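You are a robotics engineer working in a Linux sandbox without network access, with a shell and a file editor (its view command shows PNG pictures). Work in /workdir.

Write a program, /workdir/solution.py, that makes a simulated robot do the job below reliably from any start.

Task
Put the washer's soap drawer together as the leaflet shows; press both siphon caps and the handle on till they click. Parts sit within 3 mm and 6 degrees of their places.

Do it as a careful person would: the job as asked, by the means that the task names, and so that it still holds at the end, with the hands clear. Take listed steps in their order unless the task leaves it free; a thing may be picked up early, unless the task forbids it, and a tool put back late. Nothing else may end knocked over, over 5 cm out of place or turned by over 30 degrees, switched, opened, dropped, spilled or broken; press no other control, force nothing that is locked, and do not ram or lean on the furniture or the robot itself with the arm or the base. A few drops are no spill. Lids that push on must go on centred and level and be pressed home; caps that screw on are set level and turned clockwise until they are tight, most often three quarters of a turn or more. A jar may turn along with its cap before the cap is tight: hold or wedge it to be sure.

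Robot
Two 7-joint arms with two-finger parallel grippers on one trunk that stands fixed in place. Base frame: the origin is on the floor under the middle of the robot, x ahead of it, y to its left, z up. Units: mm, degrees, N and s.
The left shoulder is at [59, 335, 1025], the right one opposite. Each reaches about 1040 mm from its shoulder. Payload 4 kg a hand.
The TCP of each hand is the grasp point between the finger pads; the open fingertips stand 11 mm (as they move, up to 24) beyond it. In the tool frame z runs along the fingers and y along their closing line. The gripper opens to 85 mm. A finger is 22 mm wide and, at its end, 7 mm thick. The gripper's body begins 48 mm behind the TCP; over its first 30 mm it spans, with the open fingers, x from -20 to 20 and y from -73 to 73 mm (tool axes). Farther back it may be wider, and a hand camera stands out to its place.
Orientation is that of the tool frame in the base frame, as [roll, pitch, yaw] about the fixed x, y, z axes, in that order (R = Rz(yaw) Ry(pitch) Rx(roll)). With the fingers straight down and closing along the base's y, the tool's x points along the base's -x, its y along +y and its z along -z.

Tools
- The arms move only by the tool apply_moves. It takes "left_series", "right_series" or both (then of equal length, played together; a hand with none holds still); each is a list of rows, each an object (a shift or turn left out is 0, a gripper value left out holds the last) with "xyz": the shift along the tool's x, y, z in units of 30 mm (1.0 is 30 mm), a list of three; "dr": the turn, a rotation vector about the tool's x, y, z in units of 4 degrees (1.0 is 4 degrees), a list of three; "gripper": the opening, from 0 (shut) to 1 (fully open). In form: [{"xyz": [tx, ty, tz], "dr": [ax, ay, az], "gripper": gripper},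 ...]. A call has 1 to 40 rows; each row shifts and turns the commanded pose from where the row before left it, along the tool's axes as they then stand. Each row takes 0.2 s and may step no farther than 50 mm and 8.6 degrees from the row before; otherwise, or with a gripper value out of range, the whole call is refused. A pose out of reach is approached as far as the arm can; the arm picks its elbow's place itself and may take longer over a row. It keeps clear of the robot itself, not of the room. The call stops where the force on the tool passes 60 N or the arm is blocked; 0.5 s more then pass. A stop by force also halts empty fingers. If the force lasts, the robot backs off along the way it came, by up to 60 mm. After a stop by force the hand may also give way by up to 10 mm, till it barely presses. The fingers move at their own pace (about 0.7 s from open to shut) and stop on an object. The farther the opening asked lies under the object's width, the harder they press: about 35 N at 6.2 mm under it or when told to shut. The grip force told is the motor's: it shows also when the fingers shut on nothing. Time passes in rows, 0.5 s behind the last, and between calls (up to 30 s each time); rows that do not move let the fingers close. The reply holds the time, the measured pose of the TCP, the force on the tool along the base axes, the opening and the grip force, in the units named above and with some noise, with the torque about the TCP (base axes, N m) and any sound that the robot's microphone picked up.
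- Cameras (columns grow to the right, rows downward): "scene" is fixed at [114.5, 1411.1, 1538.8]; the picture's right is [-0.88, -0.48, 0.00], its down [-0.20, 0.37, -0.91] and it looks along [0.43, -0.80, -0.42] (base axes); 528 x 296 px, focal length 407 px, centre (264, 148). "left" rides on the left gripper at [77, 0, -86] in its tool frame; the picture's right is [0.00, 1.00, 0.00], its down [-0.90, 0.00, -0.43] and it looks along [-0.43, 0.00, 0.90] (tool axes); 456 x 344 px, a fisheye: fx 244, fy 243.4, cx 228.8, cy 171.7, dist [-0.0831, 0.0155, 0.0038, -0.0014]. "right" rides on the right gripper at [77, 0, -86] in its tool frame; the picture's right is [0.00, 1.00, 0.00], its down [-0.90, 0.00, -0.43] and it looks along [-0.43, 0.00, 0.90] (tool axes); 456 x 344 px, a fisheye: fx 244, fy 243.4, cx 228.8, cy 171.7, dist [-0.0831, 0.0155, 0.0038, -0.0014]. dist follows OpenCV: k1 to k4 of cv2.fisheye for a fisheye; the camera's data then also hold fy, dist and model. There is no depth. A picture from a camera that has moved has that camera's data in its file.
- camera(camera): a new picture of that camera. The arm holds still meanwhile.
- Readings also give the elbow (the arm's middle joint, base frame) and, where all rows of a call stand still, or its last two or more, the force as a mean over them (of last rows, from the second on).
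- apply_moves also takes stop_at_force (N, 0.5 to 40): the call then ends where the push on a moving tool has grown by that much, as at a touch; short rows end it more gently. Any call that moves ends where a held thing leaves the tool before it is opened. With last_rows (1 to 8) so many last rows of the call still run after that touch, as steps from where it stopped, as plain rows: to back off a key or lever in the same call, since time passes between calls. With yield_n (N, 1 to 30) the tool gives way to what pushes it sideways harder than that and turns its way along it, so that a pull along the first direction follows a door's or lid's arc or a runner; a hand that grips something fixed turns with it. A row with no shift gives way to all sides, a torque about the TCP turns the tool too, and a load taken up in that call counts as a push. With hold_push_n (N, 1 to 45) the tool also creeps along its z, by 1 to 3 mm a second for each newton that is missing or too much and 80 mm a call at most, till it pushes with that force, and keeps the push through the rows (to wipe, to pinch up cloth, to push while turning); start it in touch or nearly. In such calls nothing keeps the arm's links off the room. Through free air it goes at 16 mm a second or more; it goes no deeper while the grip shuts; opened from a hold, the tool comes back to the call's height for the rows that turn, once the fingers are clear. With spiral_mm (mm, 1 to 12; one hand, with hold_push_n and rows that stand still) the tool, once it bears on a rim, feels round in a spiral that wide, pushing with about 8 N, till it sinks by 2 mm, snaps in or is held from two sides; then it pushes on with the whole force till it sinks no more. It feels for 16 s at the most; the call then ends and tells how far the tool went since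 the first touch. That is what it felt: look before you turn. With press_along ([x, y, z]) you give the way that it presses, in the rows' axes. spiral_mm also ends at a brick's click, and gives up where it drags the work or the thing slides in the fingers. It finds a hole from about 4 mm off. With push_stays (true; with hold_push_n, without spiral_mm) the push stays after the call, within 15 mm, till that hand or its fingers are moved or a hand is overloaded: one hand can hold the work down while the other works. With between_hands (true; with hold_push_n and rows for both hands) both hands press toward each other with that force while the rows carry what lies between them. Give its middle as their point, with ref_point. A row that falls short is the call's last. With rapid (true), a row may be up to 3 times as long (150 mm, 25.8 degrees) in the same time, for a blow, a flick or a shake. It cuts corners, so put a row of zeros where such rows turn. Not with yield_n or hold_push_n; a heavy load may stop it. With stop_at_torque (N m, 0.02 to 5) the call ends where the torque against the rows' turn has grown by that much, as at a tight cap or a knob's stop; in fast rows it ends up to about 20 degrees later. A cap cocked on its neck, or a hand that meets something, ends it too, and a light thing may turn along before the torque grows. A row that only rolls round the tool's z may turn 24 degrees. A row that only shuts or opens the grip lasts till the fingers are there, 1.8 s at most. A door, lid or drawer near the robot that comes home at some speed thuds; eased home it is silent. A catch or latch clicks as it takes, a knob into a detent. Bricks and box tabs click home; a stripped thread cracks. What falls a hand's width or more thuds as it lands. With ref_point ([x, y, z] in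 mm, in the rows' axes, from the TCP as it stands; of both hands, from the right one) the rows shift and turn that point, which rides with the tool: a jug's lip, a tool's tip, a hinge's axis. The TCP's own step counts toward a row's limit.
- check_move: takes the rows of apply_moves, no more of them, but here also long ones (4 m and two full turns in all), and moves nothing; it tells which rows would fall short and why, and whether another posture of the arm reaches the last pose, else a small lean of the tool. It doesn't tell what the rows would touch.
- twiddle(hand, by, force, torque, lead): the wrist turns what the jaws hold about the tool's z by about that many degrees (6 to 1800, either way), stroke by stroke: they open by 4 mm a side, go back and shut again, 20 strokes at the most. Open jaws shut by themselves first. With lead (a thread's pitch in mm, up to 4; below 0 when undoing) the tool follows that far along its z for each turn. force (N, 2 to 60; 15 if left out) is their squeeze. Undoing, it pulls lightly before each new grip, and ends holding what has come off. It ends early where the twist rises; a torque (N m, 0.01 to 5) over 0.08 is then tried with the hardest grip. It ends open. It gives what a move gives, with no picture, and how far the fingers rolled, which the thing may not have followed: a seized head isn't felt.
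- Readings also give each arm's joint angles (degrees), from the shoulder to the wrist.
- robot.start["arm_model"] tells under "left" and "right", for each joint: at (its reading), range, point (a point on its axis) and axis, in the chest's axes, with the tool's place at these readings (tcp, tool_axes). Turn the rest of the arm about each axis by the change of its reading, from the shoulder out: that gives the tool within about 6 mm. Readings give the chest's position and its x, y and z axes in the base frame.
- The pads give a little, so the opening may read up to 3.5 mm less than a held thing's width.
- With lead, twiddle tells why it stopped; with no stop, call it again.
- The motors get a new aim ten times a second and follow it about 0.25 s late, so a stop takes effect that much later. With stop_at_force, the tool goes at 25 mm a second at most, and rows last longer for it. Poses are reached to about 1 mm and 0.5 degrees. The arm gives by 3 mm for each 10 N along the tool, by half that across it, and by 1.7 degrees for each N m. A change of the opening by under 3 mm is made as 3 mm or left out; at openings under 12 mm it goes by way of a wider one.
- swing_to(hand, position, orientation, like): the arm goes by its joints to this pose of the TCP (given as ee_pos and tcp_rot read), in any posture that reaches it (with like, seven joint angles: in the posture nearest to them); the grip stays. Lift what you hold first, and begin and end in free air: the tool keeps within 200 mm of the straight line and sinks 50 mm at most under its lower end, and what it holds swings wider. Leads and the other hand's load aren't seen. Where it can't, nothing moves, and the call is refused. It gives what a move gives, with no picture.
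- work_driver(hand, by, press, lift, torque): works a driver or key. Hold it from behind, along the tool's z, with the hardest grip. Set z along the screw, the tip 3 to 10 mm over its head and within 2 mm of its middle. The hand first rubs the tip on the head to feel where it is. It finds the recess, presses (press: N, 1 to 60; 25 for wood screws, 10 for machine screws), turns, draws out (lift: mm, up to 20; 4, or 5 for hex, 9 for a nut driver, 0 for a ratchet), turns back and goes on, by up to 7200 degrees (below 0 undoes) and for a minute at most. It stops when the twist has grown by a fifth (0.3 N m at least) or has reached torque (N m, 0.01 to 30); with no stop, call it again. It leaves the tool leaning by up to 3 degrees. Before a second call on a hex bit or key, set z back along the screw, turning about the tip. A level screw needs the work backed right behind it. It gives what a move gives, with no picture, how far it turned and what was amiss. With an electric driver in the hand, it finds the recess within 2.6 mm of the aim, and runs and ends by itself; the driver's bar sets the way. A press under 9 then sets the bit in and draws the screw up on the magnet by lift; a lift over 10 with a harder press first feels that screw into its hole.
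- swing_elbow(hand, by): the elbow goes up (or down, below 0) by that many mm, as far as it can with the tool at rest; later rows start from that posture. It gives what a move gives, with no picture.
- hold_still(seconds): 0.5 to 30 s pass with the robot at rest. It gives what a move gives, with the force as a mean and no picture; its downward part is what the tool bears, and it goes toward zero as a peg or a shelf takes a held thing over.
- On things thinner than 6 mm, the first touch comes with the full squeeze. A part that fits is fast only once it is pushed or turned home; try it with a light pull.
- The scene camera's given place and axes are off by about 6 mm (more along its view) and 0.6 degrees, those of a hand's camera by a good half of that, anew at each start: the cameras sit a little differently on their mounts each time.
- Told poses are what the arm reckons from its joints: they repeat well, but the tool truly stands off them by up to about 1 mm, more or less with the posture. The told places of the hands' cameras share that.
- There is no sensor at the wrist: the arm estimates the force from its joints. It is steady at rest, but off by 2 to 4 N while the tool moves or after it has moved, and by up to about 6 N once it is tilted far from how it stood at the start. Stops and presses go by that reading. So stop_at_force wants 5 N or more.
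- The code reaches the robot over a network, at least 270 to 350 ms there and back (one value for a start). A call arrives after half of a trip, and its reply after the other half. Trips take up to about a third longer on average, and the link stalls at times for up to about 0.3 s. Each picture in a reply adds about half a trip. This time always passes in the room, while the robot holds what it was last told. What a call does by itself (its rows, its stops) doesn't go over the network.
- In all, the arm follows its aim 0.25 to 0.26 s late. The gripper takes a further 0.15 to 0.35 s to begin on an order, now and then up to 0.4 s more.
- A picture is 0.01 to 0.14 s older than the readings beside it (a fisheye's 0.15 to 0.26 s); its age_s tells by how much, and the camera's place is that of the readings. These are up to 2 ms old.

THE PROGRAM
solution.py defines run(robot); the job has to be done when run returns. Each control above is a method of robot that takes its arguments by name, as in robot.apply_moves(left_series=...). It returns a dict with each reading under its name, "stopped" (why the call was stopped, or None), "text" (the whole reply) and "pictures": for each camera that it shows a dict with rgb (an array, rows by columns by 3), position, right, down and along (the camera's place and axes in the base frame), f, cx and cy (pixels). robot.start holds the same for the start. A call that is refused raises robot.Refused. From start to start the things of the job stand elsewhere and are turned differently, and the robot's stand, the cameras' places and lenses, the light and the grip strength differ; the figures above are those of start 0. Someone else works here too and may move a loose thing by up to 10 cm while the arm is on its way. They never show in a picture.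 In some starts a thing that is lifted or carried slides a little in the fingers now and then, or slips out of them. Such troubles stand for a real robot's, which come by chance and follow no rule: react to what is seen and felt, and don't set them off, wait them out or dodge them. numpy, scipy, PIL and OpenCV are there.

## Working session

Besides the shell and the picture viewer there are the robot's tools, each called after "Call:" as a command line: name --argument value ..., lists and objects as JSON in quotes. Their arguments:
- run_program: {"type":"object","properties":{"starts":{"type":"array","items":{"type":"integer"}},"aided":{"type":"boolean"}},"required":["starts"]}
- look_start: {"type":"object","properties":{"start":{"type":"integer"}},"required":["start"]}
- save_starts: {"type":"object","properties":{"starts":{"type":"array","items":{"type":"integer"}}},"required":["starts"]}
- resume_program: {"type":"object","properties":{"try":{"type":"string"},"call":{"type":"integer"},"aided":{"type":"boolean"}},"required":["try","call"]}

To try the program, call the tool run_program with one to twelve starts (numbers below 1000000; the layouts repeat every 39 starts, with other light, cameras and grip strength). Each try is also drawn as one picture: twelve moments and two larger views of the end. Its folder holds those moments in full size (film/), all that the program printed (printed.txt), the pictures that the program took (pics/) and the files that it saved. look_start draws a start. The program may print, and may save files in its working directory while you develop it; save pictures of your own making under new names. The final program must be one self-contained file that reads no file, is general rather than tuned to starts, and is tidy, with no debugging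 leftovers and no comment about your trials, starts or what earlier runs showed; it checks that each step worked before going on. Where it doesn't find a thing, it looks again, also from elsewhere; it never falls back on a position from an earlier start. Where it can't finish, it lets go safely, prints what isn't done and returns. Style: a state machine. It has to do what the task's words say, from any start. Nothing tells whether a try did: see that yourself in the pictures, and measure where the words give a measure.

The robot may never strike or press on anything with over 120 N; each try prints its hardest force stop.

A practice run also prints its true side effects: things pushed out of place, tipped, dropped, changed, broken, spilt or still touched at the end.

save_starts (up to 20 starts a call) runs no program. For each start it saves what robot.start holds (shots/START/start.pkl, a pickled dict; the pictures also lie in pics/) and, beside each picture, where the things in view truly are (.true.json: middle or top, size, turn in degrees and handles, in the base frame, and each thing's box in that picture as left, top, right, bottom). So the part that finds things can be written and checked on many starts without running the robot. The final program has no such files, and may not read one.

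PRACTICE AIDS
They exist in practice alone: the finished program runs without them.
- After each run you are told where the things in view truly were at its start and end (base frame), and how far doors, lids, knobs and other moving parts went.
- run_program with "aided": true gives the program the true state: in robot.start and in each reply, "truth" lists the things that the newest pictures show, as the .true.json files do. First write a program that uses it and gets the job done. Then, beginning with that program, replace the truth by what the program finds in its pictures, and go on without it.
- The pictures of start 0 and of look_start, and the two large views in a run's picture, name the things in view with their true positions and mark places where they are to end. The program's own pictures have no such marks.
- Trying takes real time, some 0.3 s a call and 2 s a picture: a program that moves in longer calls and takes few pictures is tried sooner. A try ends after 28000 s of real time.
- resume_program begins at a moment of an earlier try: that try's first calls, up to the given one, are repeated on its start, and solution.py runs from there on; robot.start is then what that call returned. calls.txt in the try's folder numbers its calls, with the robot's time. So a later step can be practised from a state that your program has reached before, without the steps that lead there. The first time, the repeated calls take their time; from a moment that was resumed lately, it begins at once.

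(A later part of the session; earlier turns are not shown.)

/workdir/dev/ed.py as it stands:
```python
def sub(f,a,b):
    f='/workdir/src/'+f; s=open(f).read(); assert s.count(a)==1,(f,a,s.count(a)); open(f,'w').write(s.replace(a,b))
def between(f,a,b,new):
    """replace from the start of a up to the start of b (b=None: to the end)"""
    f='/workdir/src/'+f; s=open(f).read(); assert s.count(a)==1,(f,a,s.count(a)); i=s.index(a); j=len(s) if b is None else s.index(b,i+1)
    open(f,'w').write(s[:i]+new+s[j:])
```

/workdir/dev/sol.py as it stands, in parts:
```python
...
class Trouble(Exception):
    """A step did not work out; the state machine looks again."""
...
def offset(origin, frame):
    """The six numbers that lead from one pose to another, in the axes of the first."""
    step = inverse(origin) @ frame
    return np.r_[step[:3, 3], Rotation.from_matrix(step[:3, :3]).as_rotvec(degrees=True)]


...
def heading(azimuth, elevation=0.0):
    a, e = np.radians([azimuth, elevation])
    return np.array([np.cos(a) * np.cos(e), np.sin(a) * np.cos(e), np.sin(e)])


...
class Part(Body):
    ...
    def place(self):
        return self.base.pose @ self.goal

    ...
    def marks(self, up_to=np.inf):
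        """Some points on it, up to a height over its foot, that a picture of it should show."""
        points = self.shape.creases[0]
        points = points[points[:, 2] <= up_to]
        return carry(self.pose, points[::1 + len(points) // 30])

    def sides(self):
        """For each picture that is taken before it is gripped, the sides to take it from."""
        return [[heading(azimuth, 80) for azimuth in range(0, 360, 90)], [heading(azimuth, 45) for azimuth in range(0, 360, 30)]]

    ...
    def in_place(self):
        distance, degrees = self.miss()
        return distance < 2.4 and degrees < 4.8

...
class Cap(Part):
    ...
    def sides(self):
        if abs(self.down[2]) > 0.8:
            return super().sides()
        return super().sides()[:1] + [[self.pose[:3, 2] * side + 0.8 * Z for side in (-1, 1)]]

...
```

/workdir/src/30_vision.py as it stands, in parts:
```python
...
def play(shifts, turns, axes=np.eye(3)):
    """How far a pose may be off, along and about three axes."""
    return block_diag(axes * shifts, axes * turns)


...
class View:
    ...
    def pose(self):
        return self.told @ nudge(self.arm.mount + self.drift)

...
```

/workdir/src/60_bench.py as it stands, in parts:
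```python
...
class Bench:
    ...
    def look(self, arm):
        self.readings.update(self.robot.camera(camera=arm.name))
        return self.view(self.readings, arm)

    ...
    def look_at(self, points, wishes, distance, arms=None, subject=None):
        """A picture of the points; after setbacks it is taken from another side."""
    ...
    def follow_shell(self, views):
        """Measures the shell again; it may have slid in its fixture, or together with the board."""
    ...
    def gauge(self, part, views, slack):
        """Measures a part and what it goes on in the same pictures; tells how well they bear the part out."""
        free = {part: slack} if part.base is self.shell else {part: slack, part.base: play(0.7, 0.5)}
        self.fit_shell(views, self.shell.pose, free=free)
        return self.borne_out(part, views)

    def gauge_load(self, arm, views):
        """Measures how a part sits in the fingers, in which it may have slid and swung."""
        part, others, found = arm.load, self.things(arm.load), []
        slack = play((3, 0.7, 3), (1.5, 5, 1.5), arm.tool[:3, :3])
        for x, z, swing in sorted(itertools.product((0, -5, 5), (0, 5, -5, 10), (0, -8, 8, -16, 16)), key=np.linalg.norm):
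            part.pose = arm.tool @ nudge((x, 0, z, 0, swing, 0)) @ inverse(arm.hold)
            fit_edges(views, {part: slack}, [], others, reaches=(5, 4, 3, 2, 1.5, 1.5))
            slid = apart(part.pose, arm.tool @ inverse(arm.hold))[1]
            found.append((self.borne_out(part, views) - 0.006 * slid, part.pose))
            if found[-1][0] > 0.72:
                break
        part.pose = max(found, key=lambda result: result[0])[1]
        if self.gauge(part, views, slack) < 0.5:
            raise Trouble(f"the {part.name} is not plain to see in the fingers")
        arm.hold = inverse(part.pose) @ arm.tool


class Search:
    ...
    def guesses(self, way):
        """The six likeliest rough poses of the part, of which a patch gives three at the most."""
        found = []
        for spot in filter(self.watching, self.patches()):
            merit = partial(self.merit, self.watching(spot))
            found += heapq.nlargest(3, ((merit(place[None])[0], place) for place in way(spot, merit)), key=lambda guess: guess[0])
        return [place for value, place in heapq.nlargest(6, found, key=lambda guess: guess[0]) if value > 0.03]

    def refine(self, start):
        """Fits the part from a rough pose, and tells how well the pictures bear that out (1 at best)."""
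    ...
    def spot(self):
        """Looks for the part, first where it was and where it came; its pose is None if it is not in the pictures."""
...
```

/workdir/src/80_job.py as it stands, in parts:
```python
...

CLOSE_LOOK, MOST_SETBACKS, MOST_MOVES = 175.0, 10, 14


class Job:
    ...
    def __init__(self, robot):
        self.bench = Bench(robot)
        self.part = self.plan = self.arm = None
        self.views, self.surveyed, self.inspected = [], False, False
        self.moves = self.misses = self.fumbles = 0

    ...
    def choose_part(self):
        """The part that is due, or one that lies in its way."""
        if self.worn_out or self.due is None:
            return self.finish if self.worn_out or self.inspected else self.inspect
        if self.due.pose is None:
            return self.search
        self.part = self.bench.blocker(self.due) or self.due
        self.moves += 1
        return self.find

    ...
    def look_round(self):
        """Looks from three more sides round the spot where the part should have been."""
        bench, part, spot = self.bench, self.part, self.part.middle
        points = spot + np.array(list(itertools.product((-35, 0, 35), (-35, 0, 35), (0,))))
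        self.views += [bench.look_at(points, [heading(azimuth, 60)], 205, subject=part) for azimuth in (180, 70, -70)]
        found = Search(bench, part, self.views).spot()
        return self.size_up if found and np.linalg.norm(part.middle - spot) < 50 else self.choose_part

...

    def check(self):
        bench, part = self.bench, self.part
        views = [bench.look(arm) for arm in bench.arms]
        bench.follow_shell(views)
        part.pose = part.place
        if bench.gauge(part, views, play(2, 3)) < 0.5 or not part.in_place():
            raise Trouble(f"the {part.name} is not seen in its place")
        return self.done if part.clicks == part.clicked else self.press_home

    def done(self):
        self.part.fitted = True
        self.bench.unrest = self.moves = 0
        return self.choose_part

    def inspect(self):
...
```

```bash
cd /workdir/dev; cat > /tmp/e.py <<'EOF'
from ed import *
J='80_job.py'
sub(J,"self.views, self.surveyed, self.inspected = [], False, False","self.views, self.surveyed = [], False")
sub(J,"return self.finish if self.worn_out or self.inspected else self.inspect","return self.finish")
between(J,"    def check(self):","    def done(self):",'''    def check(self):
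        self.views = [self.bench.look(arm) for arm in self.bench.arms]
        return self.done if self.bench.shows_in_place(self.part, self.views) else self.recheck

    def recheck(self):
        """Looks at the part's place from other sides before it takes the part for astray."""
        bench, part = self.bench, self.part
        part.pose = part.place
        self.views += [bench.look_at(part.marks(), wishes, CLOSE_LOOK, subject=part) for wishes in part.sides()]
        if not bench.shows_in_place(part, self.views):
            raise Trouble(f"the {part.name} is not seen in its place")
        return self.done

''')
EOF
cat ed.py; grep -n "" ../src/80_job.py | sed -n 268,305p
```

```text
def sub(f,a,b):
    f='/workdir/src/'+f; s=open(f).read(); assert s.count(a)==1,(f,a,s.count(a)); open(f,'w').write(s.replace(a,b))
def between(f,a,b,new):
    """replace from the start of a up to the start of b (b=None: to the end)"""
    f='/workdir/src/'+f; s=open(f).read(); assert s.count(a)==1,(f,a,s.count(a)); i=s.index(a); j=len(s) if b is None else s.index(b,i+1)
    open(f,'w').write(s[:i]+new+s[j:])
268:        plan = Planner(bench, part).prod()
269:        if plan is None:
270:            raise Trouble(f"there is no way to push the {part.name}")
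271:        self.come_behind(plan)
272:        ready = plan.arm.aim
273:        plan.arm.push(-part.place[:3, 2], part.hardest_push, 20)
274:        part.clicked = True
275:        plan.arm.follow([ready], step=5)
276:        bench.let_go(plan.arm, 0, plan.arm.way_back)
277:        return self.check
278:
279:    def check(self):
280:        bench, part = self.bench, self.part
281:        views = [bench.look(arm) for arm in bench.arms]
282:        bench.follow_shell(views)
283:        part.pose = part.place
284:        if bench.gauge(part, views, play(2, 3)) < 0.5 or not part.in_place():
285:            raise Trouble(f"the {part.name} is not seen in its place")
286:        return self.done if part.clicks == part.clicked else self.press_home
287:
288:    def done(self):
289:        self.part.fitted = True
290:        self.bench.unrest = self.moves = 0
291:        return self.choose_part
292:
293:    def inspect(self):
294:        """Looks the whole drawer over; a part that has been moved from its place is due again."""
295:        bench, self.inspected = self.bench, True
296:        views = [bench.look_at(bench.patch(*DRAWER_TOP), [heading(azimuth, 65)], 230) for azimuth in (90, -90)]
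297:        bench.follow_shell(views)
298:        for part in bench.parts:
299:            part.fitted = part.clicked or Search(bench, part, views).bears_out()
300:        return self.choose_part
301:
302:    # ---- setbacks and the end
303:
304:    def recover(self):
305:        """Frees the hands; a part that is still held is tried again a few times before it is laid aside."""
```

```bash
cd /workdir/runs; f() { sed -n "$2p" $1/log.txt | sed 's/head pan, tilt: \[[^]]*\]\( | \)\?//; s/\.0\([],]\)/\1/g; s/the force on the tool changed by as much as was asked.*/FORCE/; s/{.stop_at_force.: \([0-9]*\)}/s\1/' | cut -c1-210; }; echo 45; f 042_start45 163,200; echo 47; f 042_start47 240,268; echo 51;  f 042_start51 180,203
```

```text
45
   call r 7 s11 F [1, -1, 0] open 3.9 25.9  
== aim [short divider] t=581 cpu=107 views=46 call=234
  gauge short divider 0.94 moved [0.4, -0.3, 0.5, -0.3, -0.1, 0.9] to place [2.9, -0.3, 68.9, -0.4, -8.2, 0.8] shell [-0, -0, 0, 0, -0, 0] [0.1, -0.7, 0.7] [46, 47]
== fit [short divider] t=596 cpu=110 views=48 call=240
   call r 3  F [2, 0, 0] open 3.9 25.9 [2.8, -0.1, 62.8, -0.1, -8.1, -0.3] 
   call r 23 s12 F [2, 0, 1] open 3.9 26.1 [0.3, 0.4, 44, -0, -0.1, -0.2] 
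   call r 17 s14 F [1, -1, 4] open 3.9 25.7 [-0.2, 0.5, 0.6, -0, 0, -0.2] 
== release [short divider] t=610 cpu=110 views=48 call=243
== check [short divider] t=618 cpu=110 views=48 call=247
  gauge short divider 0.66 moved [-3.7, -0.5, -1.1, -0.2, 2.6, 0.7] to place [-3.8, -0.5, -1.1, -0.2, 2.6, 0.7] shell [0, -0, -0, -0, 0, -0] [-1.8, 0.3, -1.4] [48, 49]
!! check: the short divider is not seen in its place
== recover [short divider] t=618 cpu=112 views=50 call=249
== choose_part [short divider] t=618 cpu=112 views=50 call=249
== find [short divider] t=618 cpu=112 views=50 call=249
  spot short divider True [20.4, -72.8, 41.3] [-0.02, -0.03, -1] [0.9] [0.3, -1.8, 3] [50]
== size_up [short divider] t=642 cpu=114 views=51 call=255
== choose_grip [short divider] t=642 cpu=115 views=51 call=255
  plan right final w 4 tilts [2, 0] slack [22, 43] room [8, 8] to [21, -71, 4]
== reach [short divider] t=642 cpu=115 views=51 call=255
!! reach: the short divider is not where it was
== recover [short divider] t=659 cpu=116 views=52 call=261
== choose_part [short divider] t=664 cpu=116 views=52 call=263
== find [short divider] t=664 cpu=116 views=52 call=263
  spot short divider False [20.4, -72.8, 41.3]  [0.62] [0.3, -1.8, 3] [52]
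== look_round [short divider] t=670 cpu=117 views=53 call=266
  spot short divider True [20.2, -71, 38.9] [0, -0.01, -1] [0.03, 0.02, 0.85, 0.85, 0.85, 0.85, 0.5, 0.29] [0, -0, 0.7] [52, 53, 54, 55]
== size_up [short divider] t=691 cpu=134 views=56 call=275
== done [short divider] t=691 cpu=134 views=56 call=275
== choose_part [short divider] t=691 cpu=134 views=56 call=275
== find [sieve] t=691 cpu=134 views=56 call=275
  spot sieve True [-14.7, -209.8, 34] [-0, -0.01, -1] [0.87] [0.3, 0.1, -0.2] [56]
== size_up [sieve] t=711 cpu=136 views=57 call=278
== choose_grip [sieve] t=711 cpu=136 views=57 call=278
  plan left final w 4 tilts [10, 10] slack [35, 34] room [8, 8] to [89, -106, 4]
== reach [sieve] t=711 cpu=136 views=57 call=278
  reach [0.86] [-0.1, 0.3, -0, -0.2, 0.2, 0.4] [0.2, 0.5, -0.3]
== take [sieve] t=727 cpu=137 views=58 call=284
   call l 7 s10 F [-1, -1, 0] open 13.6 0.0  
47
  reach [0.88] [-0, -0, -0.1, -0.1, -0.1, -0.1] [-0.3, 0, -0.4]
== take [sieve] t=878 cpu=168 views=66 call=351
   call r 7 s10 F [2, -1, 0] open 13.7 0.1  
   call r 3  F [2, -1, -0] open 4.1 18.6  
   call r 7 s11 F [2, 1, -0] open 4.1 19.2  
== aim [sieve] t=889 cpu=168 views=66 call=356
  gauge sieve 0.77 moved [-0.7, -0.6, 0.2, -0.8, 0.1, 0.4] to place [-1.7, -0.7, 69.4, -0.8, 7.9, 0.1] shell [-0, -0, 0, 0, 0, -0] [-0.8, -0.6, -0.9] [66, 67]
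== fit [sieve] t=899 cpu=170 views=68 call=362
   call r 3  F [0, -1, 0] open 4.1 19.2 [-1.1, -0.7, 62.9, -0.3, 7.9, -0.4] 
   call r 3  F [-1, 0, -1] open 4.1 19.8 [-2, 0.6, 63.5, 0.2, 7.9, 0.2] 
   call r 23 s12 F [1, -1, -0] open 4.1 18.9 [0.3, 1, 44.6, 0.2, 0.2, 0.2] 
   call r 17 s14 F [1, -1, -1] open 4.1 19.1 [3.3, 1.1, 42.1, 0.4, -0.2, -0.3] stopped in row 7 (right hand): FORCE
   short right [42.7, 0.5] goal [710, -56, 831] [0.34, 0, -0.94] model [619, 25, 45, 44] q [35, 51, 19, 65, -9, 47, -22] elbow [331, -146, 1289]
== back_out [sieve] t=913 cpu=170 views=68 call=366
!! back_out: the sieve does not go in
== recover [sieve] t=915 cpu=170 views=68 call=367
== aim [sieve] t=915 cpu=170 views=68 call=367
  gauge sieve 0.75 moved [-2.4, -0.3, 1.4, -0.2, 2.7, -0.3] to place [-5.5, 0.7, 70.2, -0.2, 10.6, -0.5] shell [-0, -0.1, -0, 0, 0, 0] [0.4, -1.2, -0.4] [68, 69]
== fit [sieve] t=932 cpu=173 views=70 call=376
   call r 3  F [1, -1, -0] open 4.1 19.6 [-1.2, 0.7, 62.4, -0, 7.7, -0] 
   call r 3  F [0, -2, -2] open 4.1 18.9 [-2.8, -0.5, 63.5, -0, 8.2, -0] 
   call r 23 s12 F [2, -0, -1] open 4.1 19.3 [-1, 0.6, 44.6, 0, 0.4, -0] 
   call r 17 s14 F [1, -0, -0] open 4.1 19.2 [-1.3, -0.2, 0.4, 0, 0.4, -0] 
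== release [sieve] t=947 cpu=173 views=70 call=380
== check [sieve] t=955 cpu=173 views=70 call=384
  gauge sieve 0.68 moved [0, 1.1, -1, 0.7, -1, -0] to place [0, 1.1, -1.1, 0.7, -1, -0] shell [0, -0, 0.1, -0, -0, 0] [-0.2, -0.3, -1.1] [70, 71]
== done [sieve] t=955 cpu=175 views=72 call=386
== choose_part [sieve] t=955 cpu=175 views=72 call=386
== find [gel flap] t=955 cpu=175 views=72 call=386
51
== take [short divider] t=646 cpu=131 views=49 call=260
   call r 7 s10 F [-0, -0, -2] open 13.9 0.1  
   call r 3  F [0, -0, -2] open 4.1 27.7  
   call r 7 s11 F [0, 0, -3] open 4.1 28.5  
== aim [short divider] t=656 cpu=131 views=49 call=265
  gauge short divider 0.89 moved [-0.1, 0, 0.2, -0.3, -0.1, 0.3] to place [2.2, -0.1, 69.8, -0.1, -8.2, 0.2] shell [0, -0, -0, -0, 0, 0] [0.8, -0, 0.9] [49, 50]
== fit [short divider] t=673 cpu=134 views=51 call=272
   call r 3  F [-1, 1, -0] open 4.1 28.1 [3, 0.2, 63.2, -0.1, -8.2, 0.2] 
   call r 23 s12 F [-1, -0, -1] open 4.1 28.1 [0, -0.3, 44.1, 0, -0.2, 0.1] 
   call r 17 s14 F [-0, 0, 1] open 4.1 27.8 [-0, 0.1, 6.3, -0.1, -0.5, 0.3] stopped in row 17 (right hand): FORCE
   short right [6.8, 0.6] goal [500, -21, 828] [0, 0, -1] model [552, 11, 53, 44] q [24, 44, -20, 84, 18, 54, -49] elbow [331, -217, 1326]
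== back_out [short divider] t=686 cpu=134 views=51 call=275
!! back_out: the short divider does not go in
== recover [short divider] t=691 cpu=134 views=51 call=276
== aim [short divider] t=691 cpu=134 views=51 call=276
  gauge short divider 0.92 moved [-2.3, 0.1, -5.2, 0.2, 1.7, -0.4] to place [1.9, 0.7, 63.9, 0.2, -6.1, -0.2] shell [0, 0, 0, 0, -0, -0] [-0.4, 0.1, 0.1] [51, 52]
== fit [short divider] t=713 cpu=137 views=53 call=286
   call r 3  F [-1, 0, 0] open 4.1 28.4 [2.1, 0.7, 63.1, 0.2, -7.9, -0.1] 
   call r 23 s12 F [-0, -2, -1] open 4.1 28.3 [0.1, -0.3, 43.8, -0.1, 0.1, -0.1] 
   call r 17 s14 F [-2, -2, 2] open 4.1 28.7 [0.5, 0.1, 0.8, -0.1, 0.2, -0] 
== release [short divider] t=727 cpu=137 views=53 call=289
== check [short divider] t=735 cpu=137 views=53 call=293
  gauge short divider 0.85 moved [0.2, -0.2, -3.1, -0.7, 0.5, -0.5] to place [0.2, -0.2, -3.2, -0.7, 0.5, -0.5] shell [-0, -0, 0, -0, 0, 0] [0.3, -0.3, -3.4] [53, 54]
!! check: the short divider is not seen in its place
```

```bash
cd /workdir/dev; cat > /tmp/e.py <<'EOF'
import sys; sys.path.insert(0,'/workdir/dev')
from ed import *
J='80_job.py'
sub(J,"self.views, self.surveyed, self.inspected = [], False, False","self.views, self.surveyed = [], False")
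sub(J,"return self.finish if self.worn_out or self.inspected else self.inspect","return self.finish")
between(J,"    def check(self):","    # ---- setbacks and the end",'''    def check(self):
        self.views = [self.bench.look(arm) for arm in self.bench.arms]
        return self.done if self.bench.shows_in_place(self.part, self.views) else self.recheck

    def recheck(self):
        """Looks at the part's place from three more sides before the part counts as astray."""
        bench, part = self.bench, self.part
        part.pose = part.place
        self.views += [bench.look_at(part.marks(), [heading(azimuth, 50)], CLOSE_LOOK, subject=part) for azimuth in ROUND_ABOUT]
        if not bench.shows_in_place(part, self.views):
            raise Trouble(f"the {part.name} is not seen in its place")
        return self.done

    def done(self):
        """A part that is in its place is done with, unless it has yet to click."""
        if self.part.clicks and not self.part.clicked:
            return self.press_home
        self.part.fitted = True
        self.bench.unrest = self.moves = 0
        return self.choose_part

''')
sub(J,"for azimuth in (180, 70, -70)]","for azimuth in ROUND_ABOUT]")
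sub(J,"CLOSE_LOOK, MOST_SETBACKS, MOST_MOVES = 175.0, 10, 14\n","CLOSE_LOOK, ROUND_ABOUT = 175.0, (180, 70, -70)\nMOST_SETBACKS, MOST_MOVES = 10, 14\n")
sub('60_bench.py','''    def gauge_load(self, arm, views):''','''    def shows_in_place(self, part, views):
        """Whether the pictures show a part in its place; it can be no deeper than that, whatever is measured."""
        self.follow_shell(views)
        part.pose = part.place
        share = self.gauge(part, views, play(2, 3))
        part.pose = pose(np.clip(-offset(part.place, part.pose)[2], 0, 4) * part.place[:3, 2]) @ part.pose
        return share > 0.5 and part.in_place()

    def gauge_load(self, arm, views):''')
EOF
python3 /tmp/e.py; grep -n "DRAWER_TOP" ../src/*; cat ../src/40_arm.py
```

```text
../src/60_bench.py:8:DRAWER_TOP = (*SHELL_STANDS[:2, 3], RIM, 70, 120)
../src/60_bench.py:262:                                              (DRAWER_TOP, heading(90 * arm.side, 52), 230),
../src/60_bench.py:263:                                              (DRAWER_TOP, heading(180, 55), 210))]
# ------------------------------------------------------------------ the arms

UPPER_ARM, FOREARM, WRIST = 421.0, 314.0, 309.0
USUAL_POSTURE = [-40, 18, -13, 90, 0, 75, 60]
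FOREARM_SHAPE = Shape(rods=[(0, 0, -45, FOREARM, 48)], spacing=15)

# The wrist's distance from the shoulder, the forearm's roll, the wrist's bend and twist, and the axis of the bend.
Posture = namedtuple("Posture", "reach roll bend twist hinge")


def blend(start, end, step=30.0, turn_step=7.5):
    """Poses in even steps along the straight way from one pose to another."""
    way = offset(start, end)
    count = max(1, int(np.ceil(max(np.linalg.norm(way[:3]) / step, np.linalg.norm(way[3:]) / turn_step) - 1e-6)))
    return list(start @ nudge(np.arange(1, count + 1)[:, None] / count * way))


class Arm:
    """One arm: its reach, its moves, its camera and the part it holds."""

    def __init__(self, robot, name, readings):
        self.robot, self.name, self.readings = robot, name, readings
        self.side = 1 if name == "left" else -1
        self.shoulder = np.array([59.0, 335.0 * self.side, 1025.0])
        self.mount, self.white = np.zeros(6), np.full(3, 210, np.float32)
        self.aim, self.load, self.hold, self.way_back, self.clicks = self.tool, None, None, None, 0

    def reading(self, key):
        return np.asarray(self.readings[f"{self.name}_{key}"], float)

    @property
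    def tool(self):
        return pose(self.reading("ee_pos"), Rotation.from_euler("xyz", self.reading("tcp_rot"), degrees=True).as_matrix())

    @property
    def opening(self):
        return float(np.clip(self.reading("opening"), 0, FULL_OPENING))

    @property
    def flipped(self):
        """Whether the shoulder or the wrist is bent the other way than usual."""
        angles = self.reading("joint angles")
        return abs(angles[0]) > 105 or abs(angles[2]) > 120 or angles[5] < 0

    @property
    def hand(self):
        return Body(hand_shape(round(self.opening)), self.tool)

    @property
    def limbs(self):
        wrist = carry(self.tool, -WRIST * Z)
        return [self.hand, Body(FOREARM_SHAPE, frame_of(wrist, self.reading("elbow") - wrist, (1, 2, 3)))]

    def joints(self, tools):
        """Where the wrist and the elbow will be at these tool poses."""
        wrist = tools[..., :3, 3] - WRIST * tools[..., :3, 2]
        span = wrist - self.shoulder
        reach = np.linalg.norm(span, axis=-1, keepdims=True)
        along = np.minimum((UPPER_ARM ** 2 - FOREARM ** 2 + reach ** 2) / (2 * reach), UPPER_ARM)
        outward = unit(np.cross(Z, span)) * self.side
        up = unit(np.cross(span, outward)) * self.side
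        return wrist, self.shoulder + unit(span) * along + (0.988 * up + 0.155 * outward) * np.sqrt(UPPER_ARM ** 2 - along ** 2)

    def bones(self, tool):
        """Points along the middle of the arm, from the back of the hand to the shoulder."""
        corners = [carry(tool, -130 * Z), *self.joints(tool), self.shoulder]
        return np.vstack([np.linspace(start, end, 9) for start, end in zip(corners, corners[1:])])

    def posture(self, tools):
        """How the arm will stand at these tool poses."""
        (wrist, elbow), forward = self.joints(tools), tools[..., :3, 2]
        forearm = unit(wrist - elbow)
        hinge = unit(np.cross(forward, forearm))
        twist = np.degrees(np.arctan2((hinge * tools[..., :3, 0]).sum(-1), (hinge * tools[..., :3, 1]).sum(-1)))
        return Posture(np.linalg.norm(wrist - self.shoulder, axis=-1), angle(hinge, np.cross(forearm, elbow - self.shoulder)),
                       angle(forearm, forward), twist, hinge)

    def trespass(self, tools):
        """How far the wrist would be over on the other arm's side."""
        return np.maximum(-self.side * (tools[..., 1, 3] - WRIST * tools[..., 1, 2]), 0)

    def slack(self, tools):
        """Roughly how many degrees the tightest joint has to spare at these tool poses."""
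        tools = np.asarray(tools)
        reach, roll, bend, twist, _ = self.posture(tools)
        return np.min([(724 - reach) / 2, (reach - 280) / 2, (105 - roll) / 1.5, bend - 20, 111 - bend, 158 - np.abs(twist),
                       (270 - self.trespass(tools)) / 3], axis=0)

    def sweep(self, corners):
        """Poses along straight lines through the corners; the wrist untwists the way it can."""
        poses, all_twists = [], self.posture(np.array(corners)).twist
        all_twists[0] += 360 * np.round((self.side * self.reading("joint angles")[6] - all_twists[0]) / 360)
        for start, end, twists in zip(corners, corners[1:], zip(all_twists, all_twists[1:])):
            stride = 30.0 if self.load else 42.0
            count = 1 + int(max(apart(start, end)[0] / stride, angle(start[:3, 2], end[:3, 2]) / 4,
                                abs(twists[1] - twists[0]) / 7))
            for share in np.arange(1, count + 1) / count:
                between = start + (end - start) * share
                hinge = self.posture(frame_of(between[:3, 3], between[:3, 2], (1, 2, 3))).hinge
                poses.append(frame_of(between[:3, 3], between[:3, 2], hinge)
                             @ turn(Z, twists[0] + (twists[1] - twists[0]) * share))
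        return poses

    def call(self, rows, **options):
        return self.note(self.robot.apply_moves(**{f"{self.name}_series": rows}, **options))

    def swing(self, goal):
        """Goes by the joints to a pose in the usual posture; tells whether there was a way."""
        angles = Rotation.from_matrix(goal[:3, :3]).as_euler("xyz", degrees=True)
        try:
            self.note(self.robot.swing_to(hand=self.name, position=goal[:3, 3].tolist(), orientation=angles.tolist(),
                                          like=USUAL_POSTURE))
        except self.robot.Refused:
            return False
        self.aim = self.tool
        return True

    def raise_elbow(self):
        elbow, usual = self.reading("elbow"), self.joints(self.tool)[1]
        if np.linalg.norm(elbow - usual) > 75 and elbow[2] < usual[2] - 3:
            self.note(self.robot.swing_elbow(hand=self.name, by=float(usual[2] - elbow[2])))

    def can_follow(self, poses):
        rows = self.rows(poses[::-1 - len(poses) // 40][::-1], np.inf, np.inf)
        return "fall short" not in self.robot.check_move(**{f"{self.name}_series": rows})["text"]

    def note(self, reply):
        self.readings.update(reply)
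        sounds = " ".join(line for line in reply["text"].splitlines() if "heard" in line)
        self.clicks += sounds.count("snap") + sounds.count("click") - sounds.count("pop")
        if self.load:
            self.load.pose = self.tool @ inverse(self.hold)
        return reply["stopped"]

    def rows(self, poses, step, turn_step):
        steps = [self.aim]
        for target in poses:
            steps += blend(steps[-1], target, step, turn_step)
        ways = [offset(before, after) for before, after in zip(steps, steps[1:])]
        return [{"xyz": (way[:3] / 30).tolist(), "dr": (way[3:] / 4).tolist()} for way in ways]

    def follow(self, poses, step=45.0, turn_step=8.4, **options):
        """Runs through the poses; returns why it was stopped, or None."""
        rows, stopped = self.rows(poses, step, turn_step) + [{}, {}], None
        while rows and not stopped:
            stopped, rows = self.call(rows[:40], **options), rows[40:]
        self.aim = self.tool if stopped else poses[-1]
        if self.load and not self.holding():
            raise Trouble(f"the {self.load.name} left the fingers")
        return stopped

    def move(self, poses, step=45.0, within=2.5):
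        """A move through free air, which has to arrive; what is left over is taken out once."""
        stopped = self.follow(poses, step)
        distance, degrees = apart(self.tool, poses[-1])
        if not stopped and within < max(distance, 2 * degrees) < 15:
            self.aim = self.tool
            stopped = self.follow(poses[-1:])
            distance, degrees = apart(self.tool, poses[-1])
        if stopped or distance > 4 or degrees > 2:
            self.aim = self.tool
            raise Trouble(f"the {self.name} hand did not get to its place ({stopped or 'out of reach'})")

    def trim(self, target):
        self.move([target], within=0.9)

    def feel_round(self, way):
        """Feels in a small spiral for the hole, pushing lightly along a way."""
        self.call([{}] * 3, hold_push_n=10, spiral_mm=4, press_along=(way @ self.tool[:3, :3]).tolist())
        self.aim = self.tool

    def push(self, way, force, depth=45.0):
        """Pushes harder step by step, giving way to the side, till something clicks; then it eases off."""
        rest, clicks, start = self.reading("force"), self.clicks, self.tool
        for _ in range(20):
            felt = self.reading("force") - rest
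            if self.clicks > clicks or -felt @ way > force or (self.tool - start)[:3, 3] @ way > depth:
                break
            if self.follow([pose(3 * way + 0.3 * (felt - way * (felt @ way))) @ self.aim]):
                break
        self.follow([self.tool], step=8)
        return self.clicks > clicks

    def set_fingers(self, opening):
        self.call([{"gripper": min(opening / FULL_OPENING, 1.0)}, {}, {}])

    def open_round(self, width, gap):
        self.set_fingers(max(width + 2 * gap, 13))

    def grasp(self, part, width):
        self.set_fingers(0)
        if not self.holding() or not -4.5 < self.opening - width < 2.5:
            raise Trouble(f"the fingers did not get hold of the {part.name}")

    def holding(self):
        return self.opening > 0.8 and self.reading("grasp_force") > 8
```

```bash
cd /workdir/runs; f() { sed -n "$2p" $1/log.txt | sed 's/head pan, tilt: \[[^]]*\]\( | \)\?//; s/\.0\([],]\)/\1/g; s/the force on the tool changed by as much as was asked.*/FORCE/; s/{.stop_at_force.: \([0-9]*\)}/s\1/' | cut -c1-190; }; echo 41; f 042_start41 68,140 | grep -v "== \(choose_part\|size_up\|choose_grip\|recover\)"; echo 49; f 042_start49 296,335
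```

```text
41
  bore 24 0.12
  bore 25 1.0
  plan right shift w 22.0 tilts [12, 12] slack [23, 24] room [8, 8] to [-81, -250, 11]
== reach [siphon cap] t=309 cpu=119 views=26 call=118
  reach [0.84] [0.3, -0.2, -0.1, -0.1, -0.5, -0] [0.1, 0.2, 0.2]
== take [siphon cap] t=343 cpu=121 views=27 call=124
   call r 7 s10 F [-1, 0, 1] open 32.3 0.1  
   call r 3  F [-1, 0, 1] open 22.1 22.5  
   call r 7 s11 F [-1, -0, -1] open 22.1 23.3  
== set_down [siphon cap] t=353 cpu=121 views=27 call=128
   call r 3  F [1, 0, 2] open 21.6 22.8  
   call r 9 s7 F [0, -2, 1] open 21.6 22.9  
== find [siphon cap] t=368 cpu=121 views=27 call=136
  spot siphon cap True [-100.8, -255.4, 10.8] [0, 1, -0] [0.9] [-0.1, 0.6, -0.1] [27, 28]
  bore 27 0.0
  bore 28 1.0
  plan left shift w 22.0 tilts [39, 52] slack [6, 26] room [8, 8] to [-100, -250, -0]
== reach [siphon cap] t=378 cpu=126 views=29 call=142
  reach [0.82] [-0.2, -0.2, -0.6, -0.1, 0.7, -0] [0.5, 0.7, 0]
== take [siphon cap] t=397 cpu=127 views=30 call=148
   call l 7 s10 F [-0, 2, -0] open 32.3 0.1  
   call l 3  F [-0, 2, -0] open 22.1 22.6  
   call l 7 s11 F [1, 2, 0] open 22.1 23.0  
== set_down [siphon cap] t=407 cpu=127 views=30 call=153
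   call l 3  F [2, 2, -3] open 22.1 22.3  
   call l 3  F [0, 0, -3] open 22.1 22.8  
   call l 9 s7 F [-0, 1, -2] open 22.1 22.7  
== find [siphon cap] t=428 cpu=127 views=30 call=162
  spot siphon cap False [-100.2, -249.7, 19.4]  [0] [-44.4, -80.7, 8.4] [30, 31]
== look_round [siphon cap] t=448 cpu=129 views=32 call=171
  spot siphon cap True [-54.9, -168.8, 10.9] [0.1, 0.99, 0.01] [0, 0.83, 0.83, 0.87, 0.89, 0.83, 0.84] [0.9, 0.2, -0.1] [30, 31, 32, 33]
== find [siphon cap] t=467 cpu=137 views=35 call=180
  spot siphon cap True [-55.7, -169.4, 10.9] [0.1, 0.99, -0.02] [0.92] [0, -0.4, -0] [35, 36]
  bore 35 0.0
  bore 36 0.26
  bore 35 0.0
  bore 36 0.33
  bore 37 0.53
  bore 38 1.0
  plan right shift w 22.0 tilts [37, 52] slack [4, 24] room [8, 8] to [-100, -300, -0]
== reach [siphon cap] t=499 cpu=143 views=39 call=192
  reach [0.88] [-0.1, -0.3, -0.4, -0.1, 0.2, -0] [0.3, -0, 0.2]
== take [siphon cap] t=513 cpu=144 views=40 call=196
   call r 7 s10 F [2, 1, -1] open 31.7 0.1  stopped in row 6 (right hand): FORCE
   short right [10.5, 0.3] goal [568, -226, 778] [0.33, 0.5, -0.8] model [408, 84, 24, -144] q [-33, 52, -39, 114, -37, 6, 104] elbow [332, -515, 1287]
!! take: the fingers met something on the way to the siphon cap
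== find [siphon cap] t=527 cpu=144 views=40 call=203
  spot siphon cap True [-55.2, -168.9, 11] [0, 1, -0.01] [0.86] [0.5, 0.1, 0] [40, 41]
  bore 40 0.0
  bore 41 0.69
  plan right shift w 22.0 tilts [44, 45] slack [5, 17] room [8, 8] to [-100, -200, -0]
== reach [siphon cap] t=538 cpu=149 views=42 call=209
  reach [0.82] [0, -0.3, -0.4, -0.4, -0.2, 0] [0.8, 0.4, 0.2]
== take [siphon cap] t=554 cpu=150 views=43 call=213
   call r 7 s10 F [1, 0, 1] open 32.3 0.0  stopped in row 5 (right hand): FORCE
   short right [14, 0.3] goal [567, -228, 777] [0.39, 0.58, -0.71] model [394, 97, 32, 18] q [-13, 47, -2, 117, -95, 39, -23] elbow [357, -403, 1314]
!! take: the fingers met something on the way to the siphon cap
== find [siphon cap] t=565 cpu=150 views=43 call=219
  spot siphon cap True [-55.6, -169.1, 11] [0, 1, -0.01] [0.91] [0.2, -0.1, 0] [43, 44]
49
   call r 7 s10 F [1, -1, -2] open 14.3 0.0  
   call r 3  F [1, -1, -2] open 4.0 19.0  
   call r 7 s15 F [1, -1, -2] open 4.0 19.3  
== pass_on [gel flap] t=1094 cpu=196 views=82 call=447
  gauge gel flap 0.85 moved [-1.3, -0.3, -0.8, -0.5, 1.2, -0.1] to place [-200.7, -188.4, 66.7, -13.9, 38.4, 78.4] shell [0.6, -1, -0.5, 0, -0, -0.2] [0.3, -0.4, 0.5] [82, 83]
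   call l 8 s10 F [1, 2, 1] open 13.6 0.0  
   call l 3  F [1, 1, 1] open 4.0 19.0  
== aim [gel flap] t=1124 cpu=196 views=84 call=463
  gauge gel flap 0.93 moved [-2.2, 1.5, 0.9, 0.5, 1.7, -0.3] to place [-2.6, 0.5, 68.5, 0.4, 9.6, -0.7] shell [-0, 0, 0.1, 0.1, 0, -0] [-0.1, 0.3, 1.3] [84, 85]
== fit [gel flap] t=1145 cpu=199 views=86 call=471
   call l 3  F [-1, 0, -1] open 4.0 18.6 [-1.9, -0, 63.4, 0.1, 8.1, -0.3] 
   call l 23 s12 F [-1, 0, 3] open 4.0 19.2 [0.9, -1.2, 44.5, -0.2, 0, -0.4] 
   call l 17 s14 F [-0, 1, 1] open 4.0 19.5 [2.2, -0.3, 42, -0.1, -0.5, 0.1] stopped in row 6 (left hand): FORCE
   short left [42.5, 0.5] goal [563, -30, 830] [0.2, -0.01, -0.98] model [581, 21, 49, -54] q [53, 45, 26, 76, -15, 52, -28] elbow [247, 93, 1318]
== back_out [gel flap] t=1157 cpu=199 views=86 call=474
!! back_out: the gel flap does not go in
== recover [gel flap] t=1160 cpu=199 views=86 call=475
== aim [gel flap] t=1160 cpu=199 views=86 call=475
  gauge gel flap 0.92 moved [-2.4, 1.3, -0.2, 0.8, 2.5, -1.4] to place [-5.5, 0, 70.8, 0.7, 10.9, -1.8] shell [0, 0, 0, 0, -0, 0] [0.5, 1, 0.5] [86, 87]
== fit [gel flap] t=1177 cpu=202 views=88 call=484
   call l 3  F [-0, 0, 0] open 4.0 18.5 [-3.5, -0.5, 64.6, -0.1, 8.5, -0.2] 
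   call l 3  F [-2, 0, 0] open 4.0 19.3 [-1.8, -0.5, 63.5, -0.2, 8, -0.3] 
   call l 23 s12 F [-0, 0, -1] open 4.0 19.3 [-0.5, -0.3, 44.6, 0.1, -0.1, -0.1] 
   call l 17 s14 F [1, 1, -1] open 4.0 18.3 [1.6, -0.5, 42.9, -0.2, -0.4, 0.1] stopped in row 5 (left hand): FORCE
   short left [43.4, 0.5] goal [562, -29, 830] [0.25, -0.01, -0.97] model [568, 25, 45, -60] q [55, 44, 27, 79, -14, 48, -30] elbow [236, 93, 1325]
== back_out [gel flap] t=1190 cpu=202 views=88 call=488
!! back_out: the gel flap does not go in
== recover [gel flap] t=1192 cpu=202 views=88 call=489
== aim [gel flap] t=1192 cpu=202 views=88 call=489
  gauge gel flap 0.97 moved [-1.7, -1.2, 0.9, -0.6, 1.7, 1.3] to place [-5.5, -1.3, 70.6, -0.4, 10.3, 1.1] shell [0, 0, -0, -0, -0, -0] [-0, 0.5, 0.3] [88, 89]
== fit [gel flap] t=1210 cpu=205 views=90 call=498
   call l 3  F [-1, 0, -1] open 4.0 19.2 [-4.2, -0.1, 64.4, 0.2, 8.5, -0.2] 
   call l 3  F [0, -0, -0] open 4.0 19.4 [-1.8, 0.6, 62, 0.2, 8, 0.3] 
   call l 23 s12 F [1, -1, 1] open 4.0 19.0 [-0.1, 0.1, 43.2, -0, 0.1, 0.1] 
   call l 17 s14 F [-2, 2, 6] open 4.0 18.9 [0.7, -0.4, 0.5, 0.1, -0.1, 0.2] 
== release [gel flap] t=1226 cpu=205 views=90 call=502
== check [gel flap] t=1234 cpu=205 views=90 call=506
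  gauge gel flap 0.94 moved [1.9, -0.1, 0.3, 0.2, -2.1, -0.3] to place [1.9, -0.1, 0.3, 0.2, -2, -0.3] shell [0, 0, -0, 0, -0, 0] [0.6, 0, 0.3] [90, 91]
== done [gel flap] t=1234 cpu=208 views=92 call=508
== choose_part [gel flap] t=1234 cpu=208 views=92 call=508
```

```bash
cd /workdir/dev; cat > /tmp/e.py <<'EOF'
import sys; sys.path.insert(0,'/workdir/dev')
from ed import *
between('60_bench.py',"    def spot(self):",None,'''    def spot(self):
        """Looks for the part; its pose is None if it is not in the pictures.  Where it was and where
        it came are tried first, and less proof will do there."""
        part, found = self.part, [(0.0, None)]
        for start in (part.pose, None if part.rack is None else self.bench.board.pose @ part.rack):
            if start is not None and best_of(found)[0] < 0.7:
                found.append((self.refine(start), part.pose))
        expected = best_of(found)
        for way in (self.resting, self.leaning):
            if best_of(found)[0] < 0.7:
                found += [(self.refine(start), part.pose) for start in self.guesses(way)]
        merit, place = best_of(found)
        part.pose = place if merit > 0.48 else expected[1] if expected[0] > 0.33 else None
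        return part.pose is not None

''')
EOF
python3 /tmp/e.py; grep -n "key=lambda \(result\|found\|guess\)" ../src/*; cat ../src/10_head.py
```

```text
../src/30_vision.py:269:    view.arm.mount = max(tries, key=lambda found: found[0])[1]
../src/60_bench.py:323:        self.fit_shell(views, max(found, key=lambda result: result[0])[1])
../src/60_bench.py:361:        part.pose = max(found, key=lambda result: result[0])[1]
../src/60_bench.py:431:            found += heapq.nlargest(3, ((merit(place[None])[0], place) for place in way(spot, merit)), key=lambda guess: guess[0])
../src/60_bench.py:432:        return [place for value, place in heapq.nlargest(6, found, key=lambda guess: guess[0]) if value > 0.03]
"""Puts the washer's soap drawer together in the order of the leaflet.

Every part is found in the hand cameras' pictures by fitting its drawing to them, and is
measured again in the fingers, just over its place, before it is put in.  A state machine
(class Job) takes each part through find, take, aim, fit and check.  Units: mm, degrees, N.
"""
import copy
import heapq
import itertools
from collections import namedtuple
from functools import cached_property, lru_cache, partial

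import cv2
import numpy as np
from scipy.linalg import block_diag
from scipy.spatial import cKDTree
from scipy.spatial.distance import cdist
from scipy.spatial.transform import Rotation


class Trouble(Exception):
    """A step did not work out; the state machine looks again."""


# ------------------------------------------------------------------ poses (4 x 4 matrices)

X, Y, Z = np.eye(3)


def unit(vector):
    return vector / (np.linalg.norm(vector, axis=-1, keepdims=True) + 1e-12)


def pose(position=(0, 0, 0), axes=np.eye(3)):
    result = np.eye(4)
    result[:3, :3], result[:3, 3] = axes, position
    return result


def shift(x=0.0, y=0.0, z=0.0):
    return pose((x, y, z))


def turn(axis, degrees, about=np.zeros(3)):
    axes = Rotation.from_rotvec(unit(np.asarray(axis, float)) * degrees, degrees=True).as_matrix()
    return pose(about - axes @ about, axes)


def inverse(frame):
    return pose(-frame[:3, :3].T @ frame[:3, 3], frame[:3, :3].T)


def carry(frame, points):
    return np.asarray(points, float) @ frame[:3, :3].T + frame[:3, 3]


def nudge(steps):
    """Pose, or poses, of six numbers each: a shift and a rotation vector."""
    steps = np.asarray(steps, float)
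    result = np.tile(np.eye(4), steps.shape[:-1] + (1, 1))
    result[..., :3, :3] = Rotation.from_rotvec(steps[..., 3:], degrees=True).as_matrix()
    result[..., :3, 3] = steps[..., :3]
    return result


def offset(origin, frame):
    """The six numbers that lead from one pose to another, in the axes of the first."""
    step = inverse(origin) @ frame
    return np.r_[step[:3, 3], Rotation.from_matrix(step[:3, :3]).as_rotvec(degrees=True)]


def apart(one, other):
    """Distance and angle between two poses."""
    step = offset(one, other)
    return np.linalg.norm(step[:3]), np.linalg.norm(step[3:])


def angle(one, other):
    return np.degrees(np.arccos(np.clip((unit(one) * unit(other)).sum(-1), -1, 1)))


def frame_of(position, z_axis, y_hint):
    z_axis = unit(np.asarray(z_axis, float))
    x_axis = unit(np.cross(y_hint, z_axis))
    return pose(position, np.column_stack([x_axis, np.cross(z_axis, x_axis), z_axis]))


def above(tool, height):
    """A tool pose raised in the plane of its fingers, so that they slide off what they stand round."""
    return pose(unit(Z - tool[2, 1] * tool[:3, 1]) * height) @ tool


def righted(tool, share):
    """A tool pose with a share of its lean taken out."""
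    return turn(np.cross(Z, tool[:3, 2]), share * angle(tool[:3, 2], -Z), about=tool[:3, 3]) @ tool


def heading(azimuth, elevation=0.0):
    a, e = np.radians([azimuth, elevation])
    return np.array([np.cos(a) * np.cos(e), np.sin(a) * np.cos(e), np.sin(e)])
```

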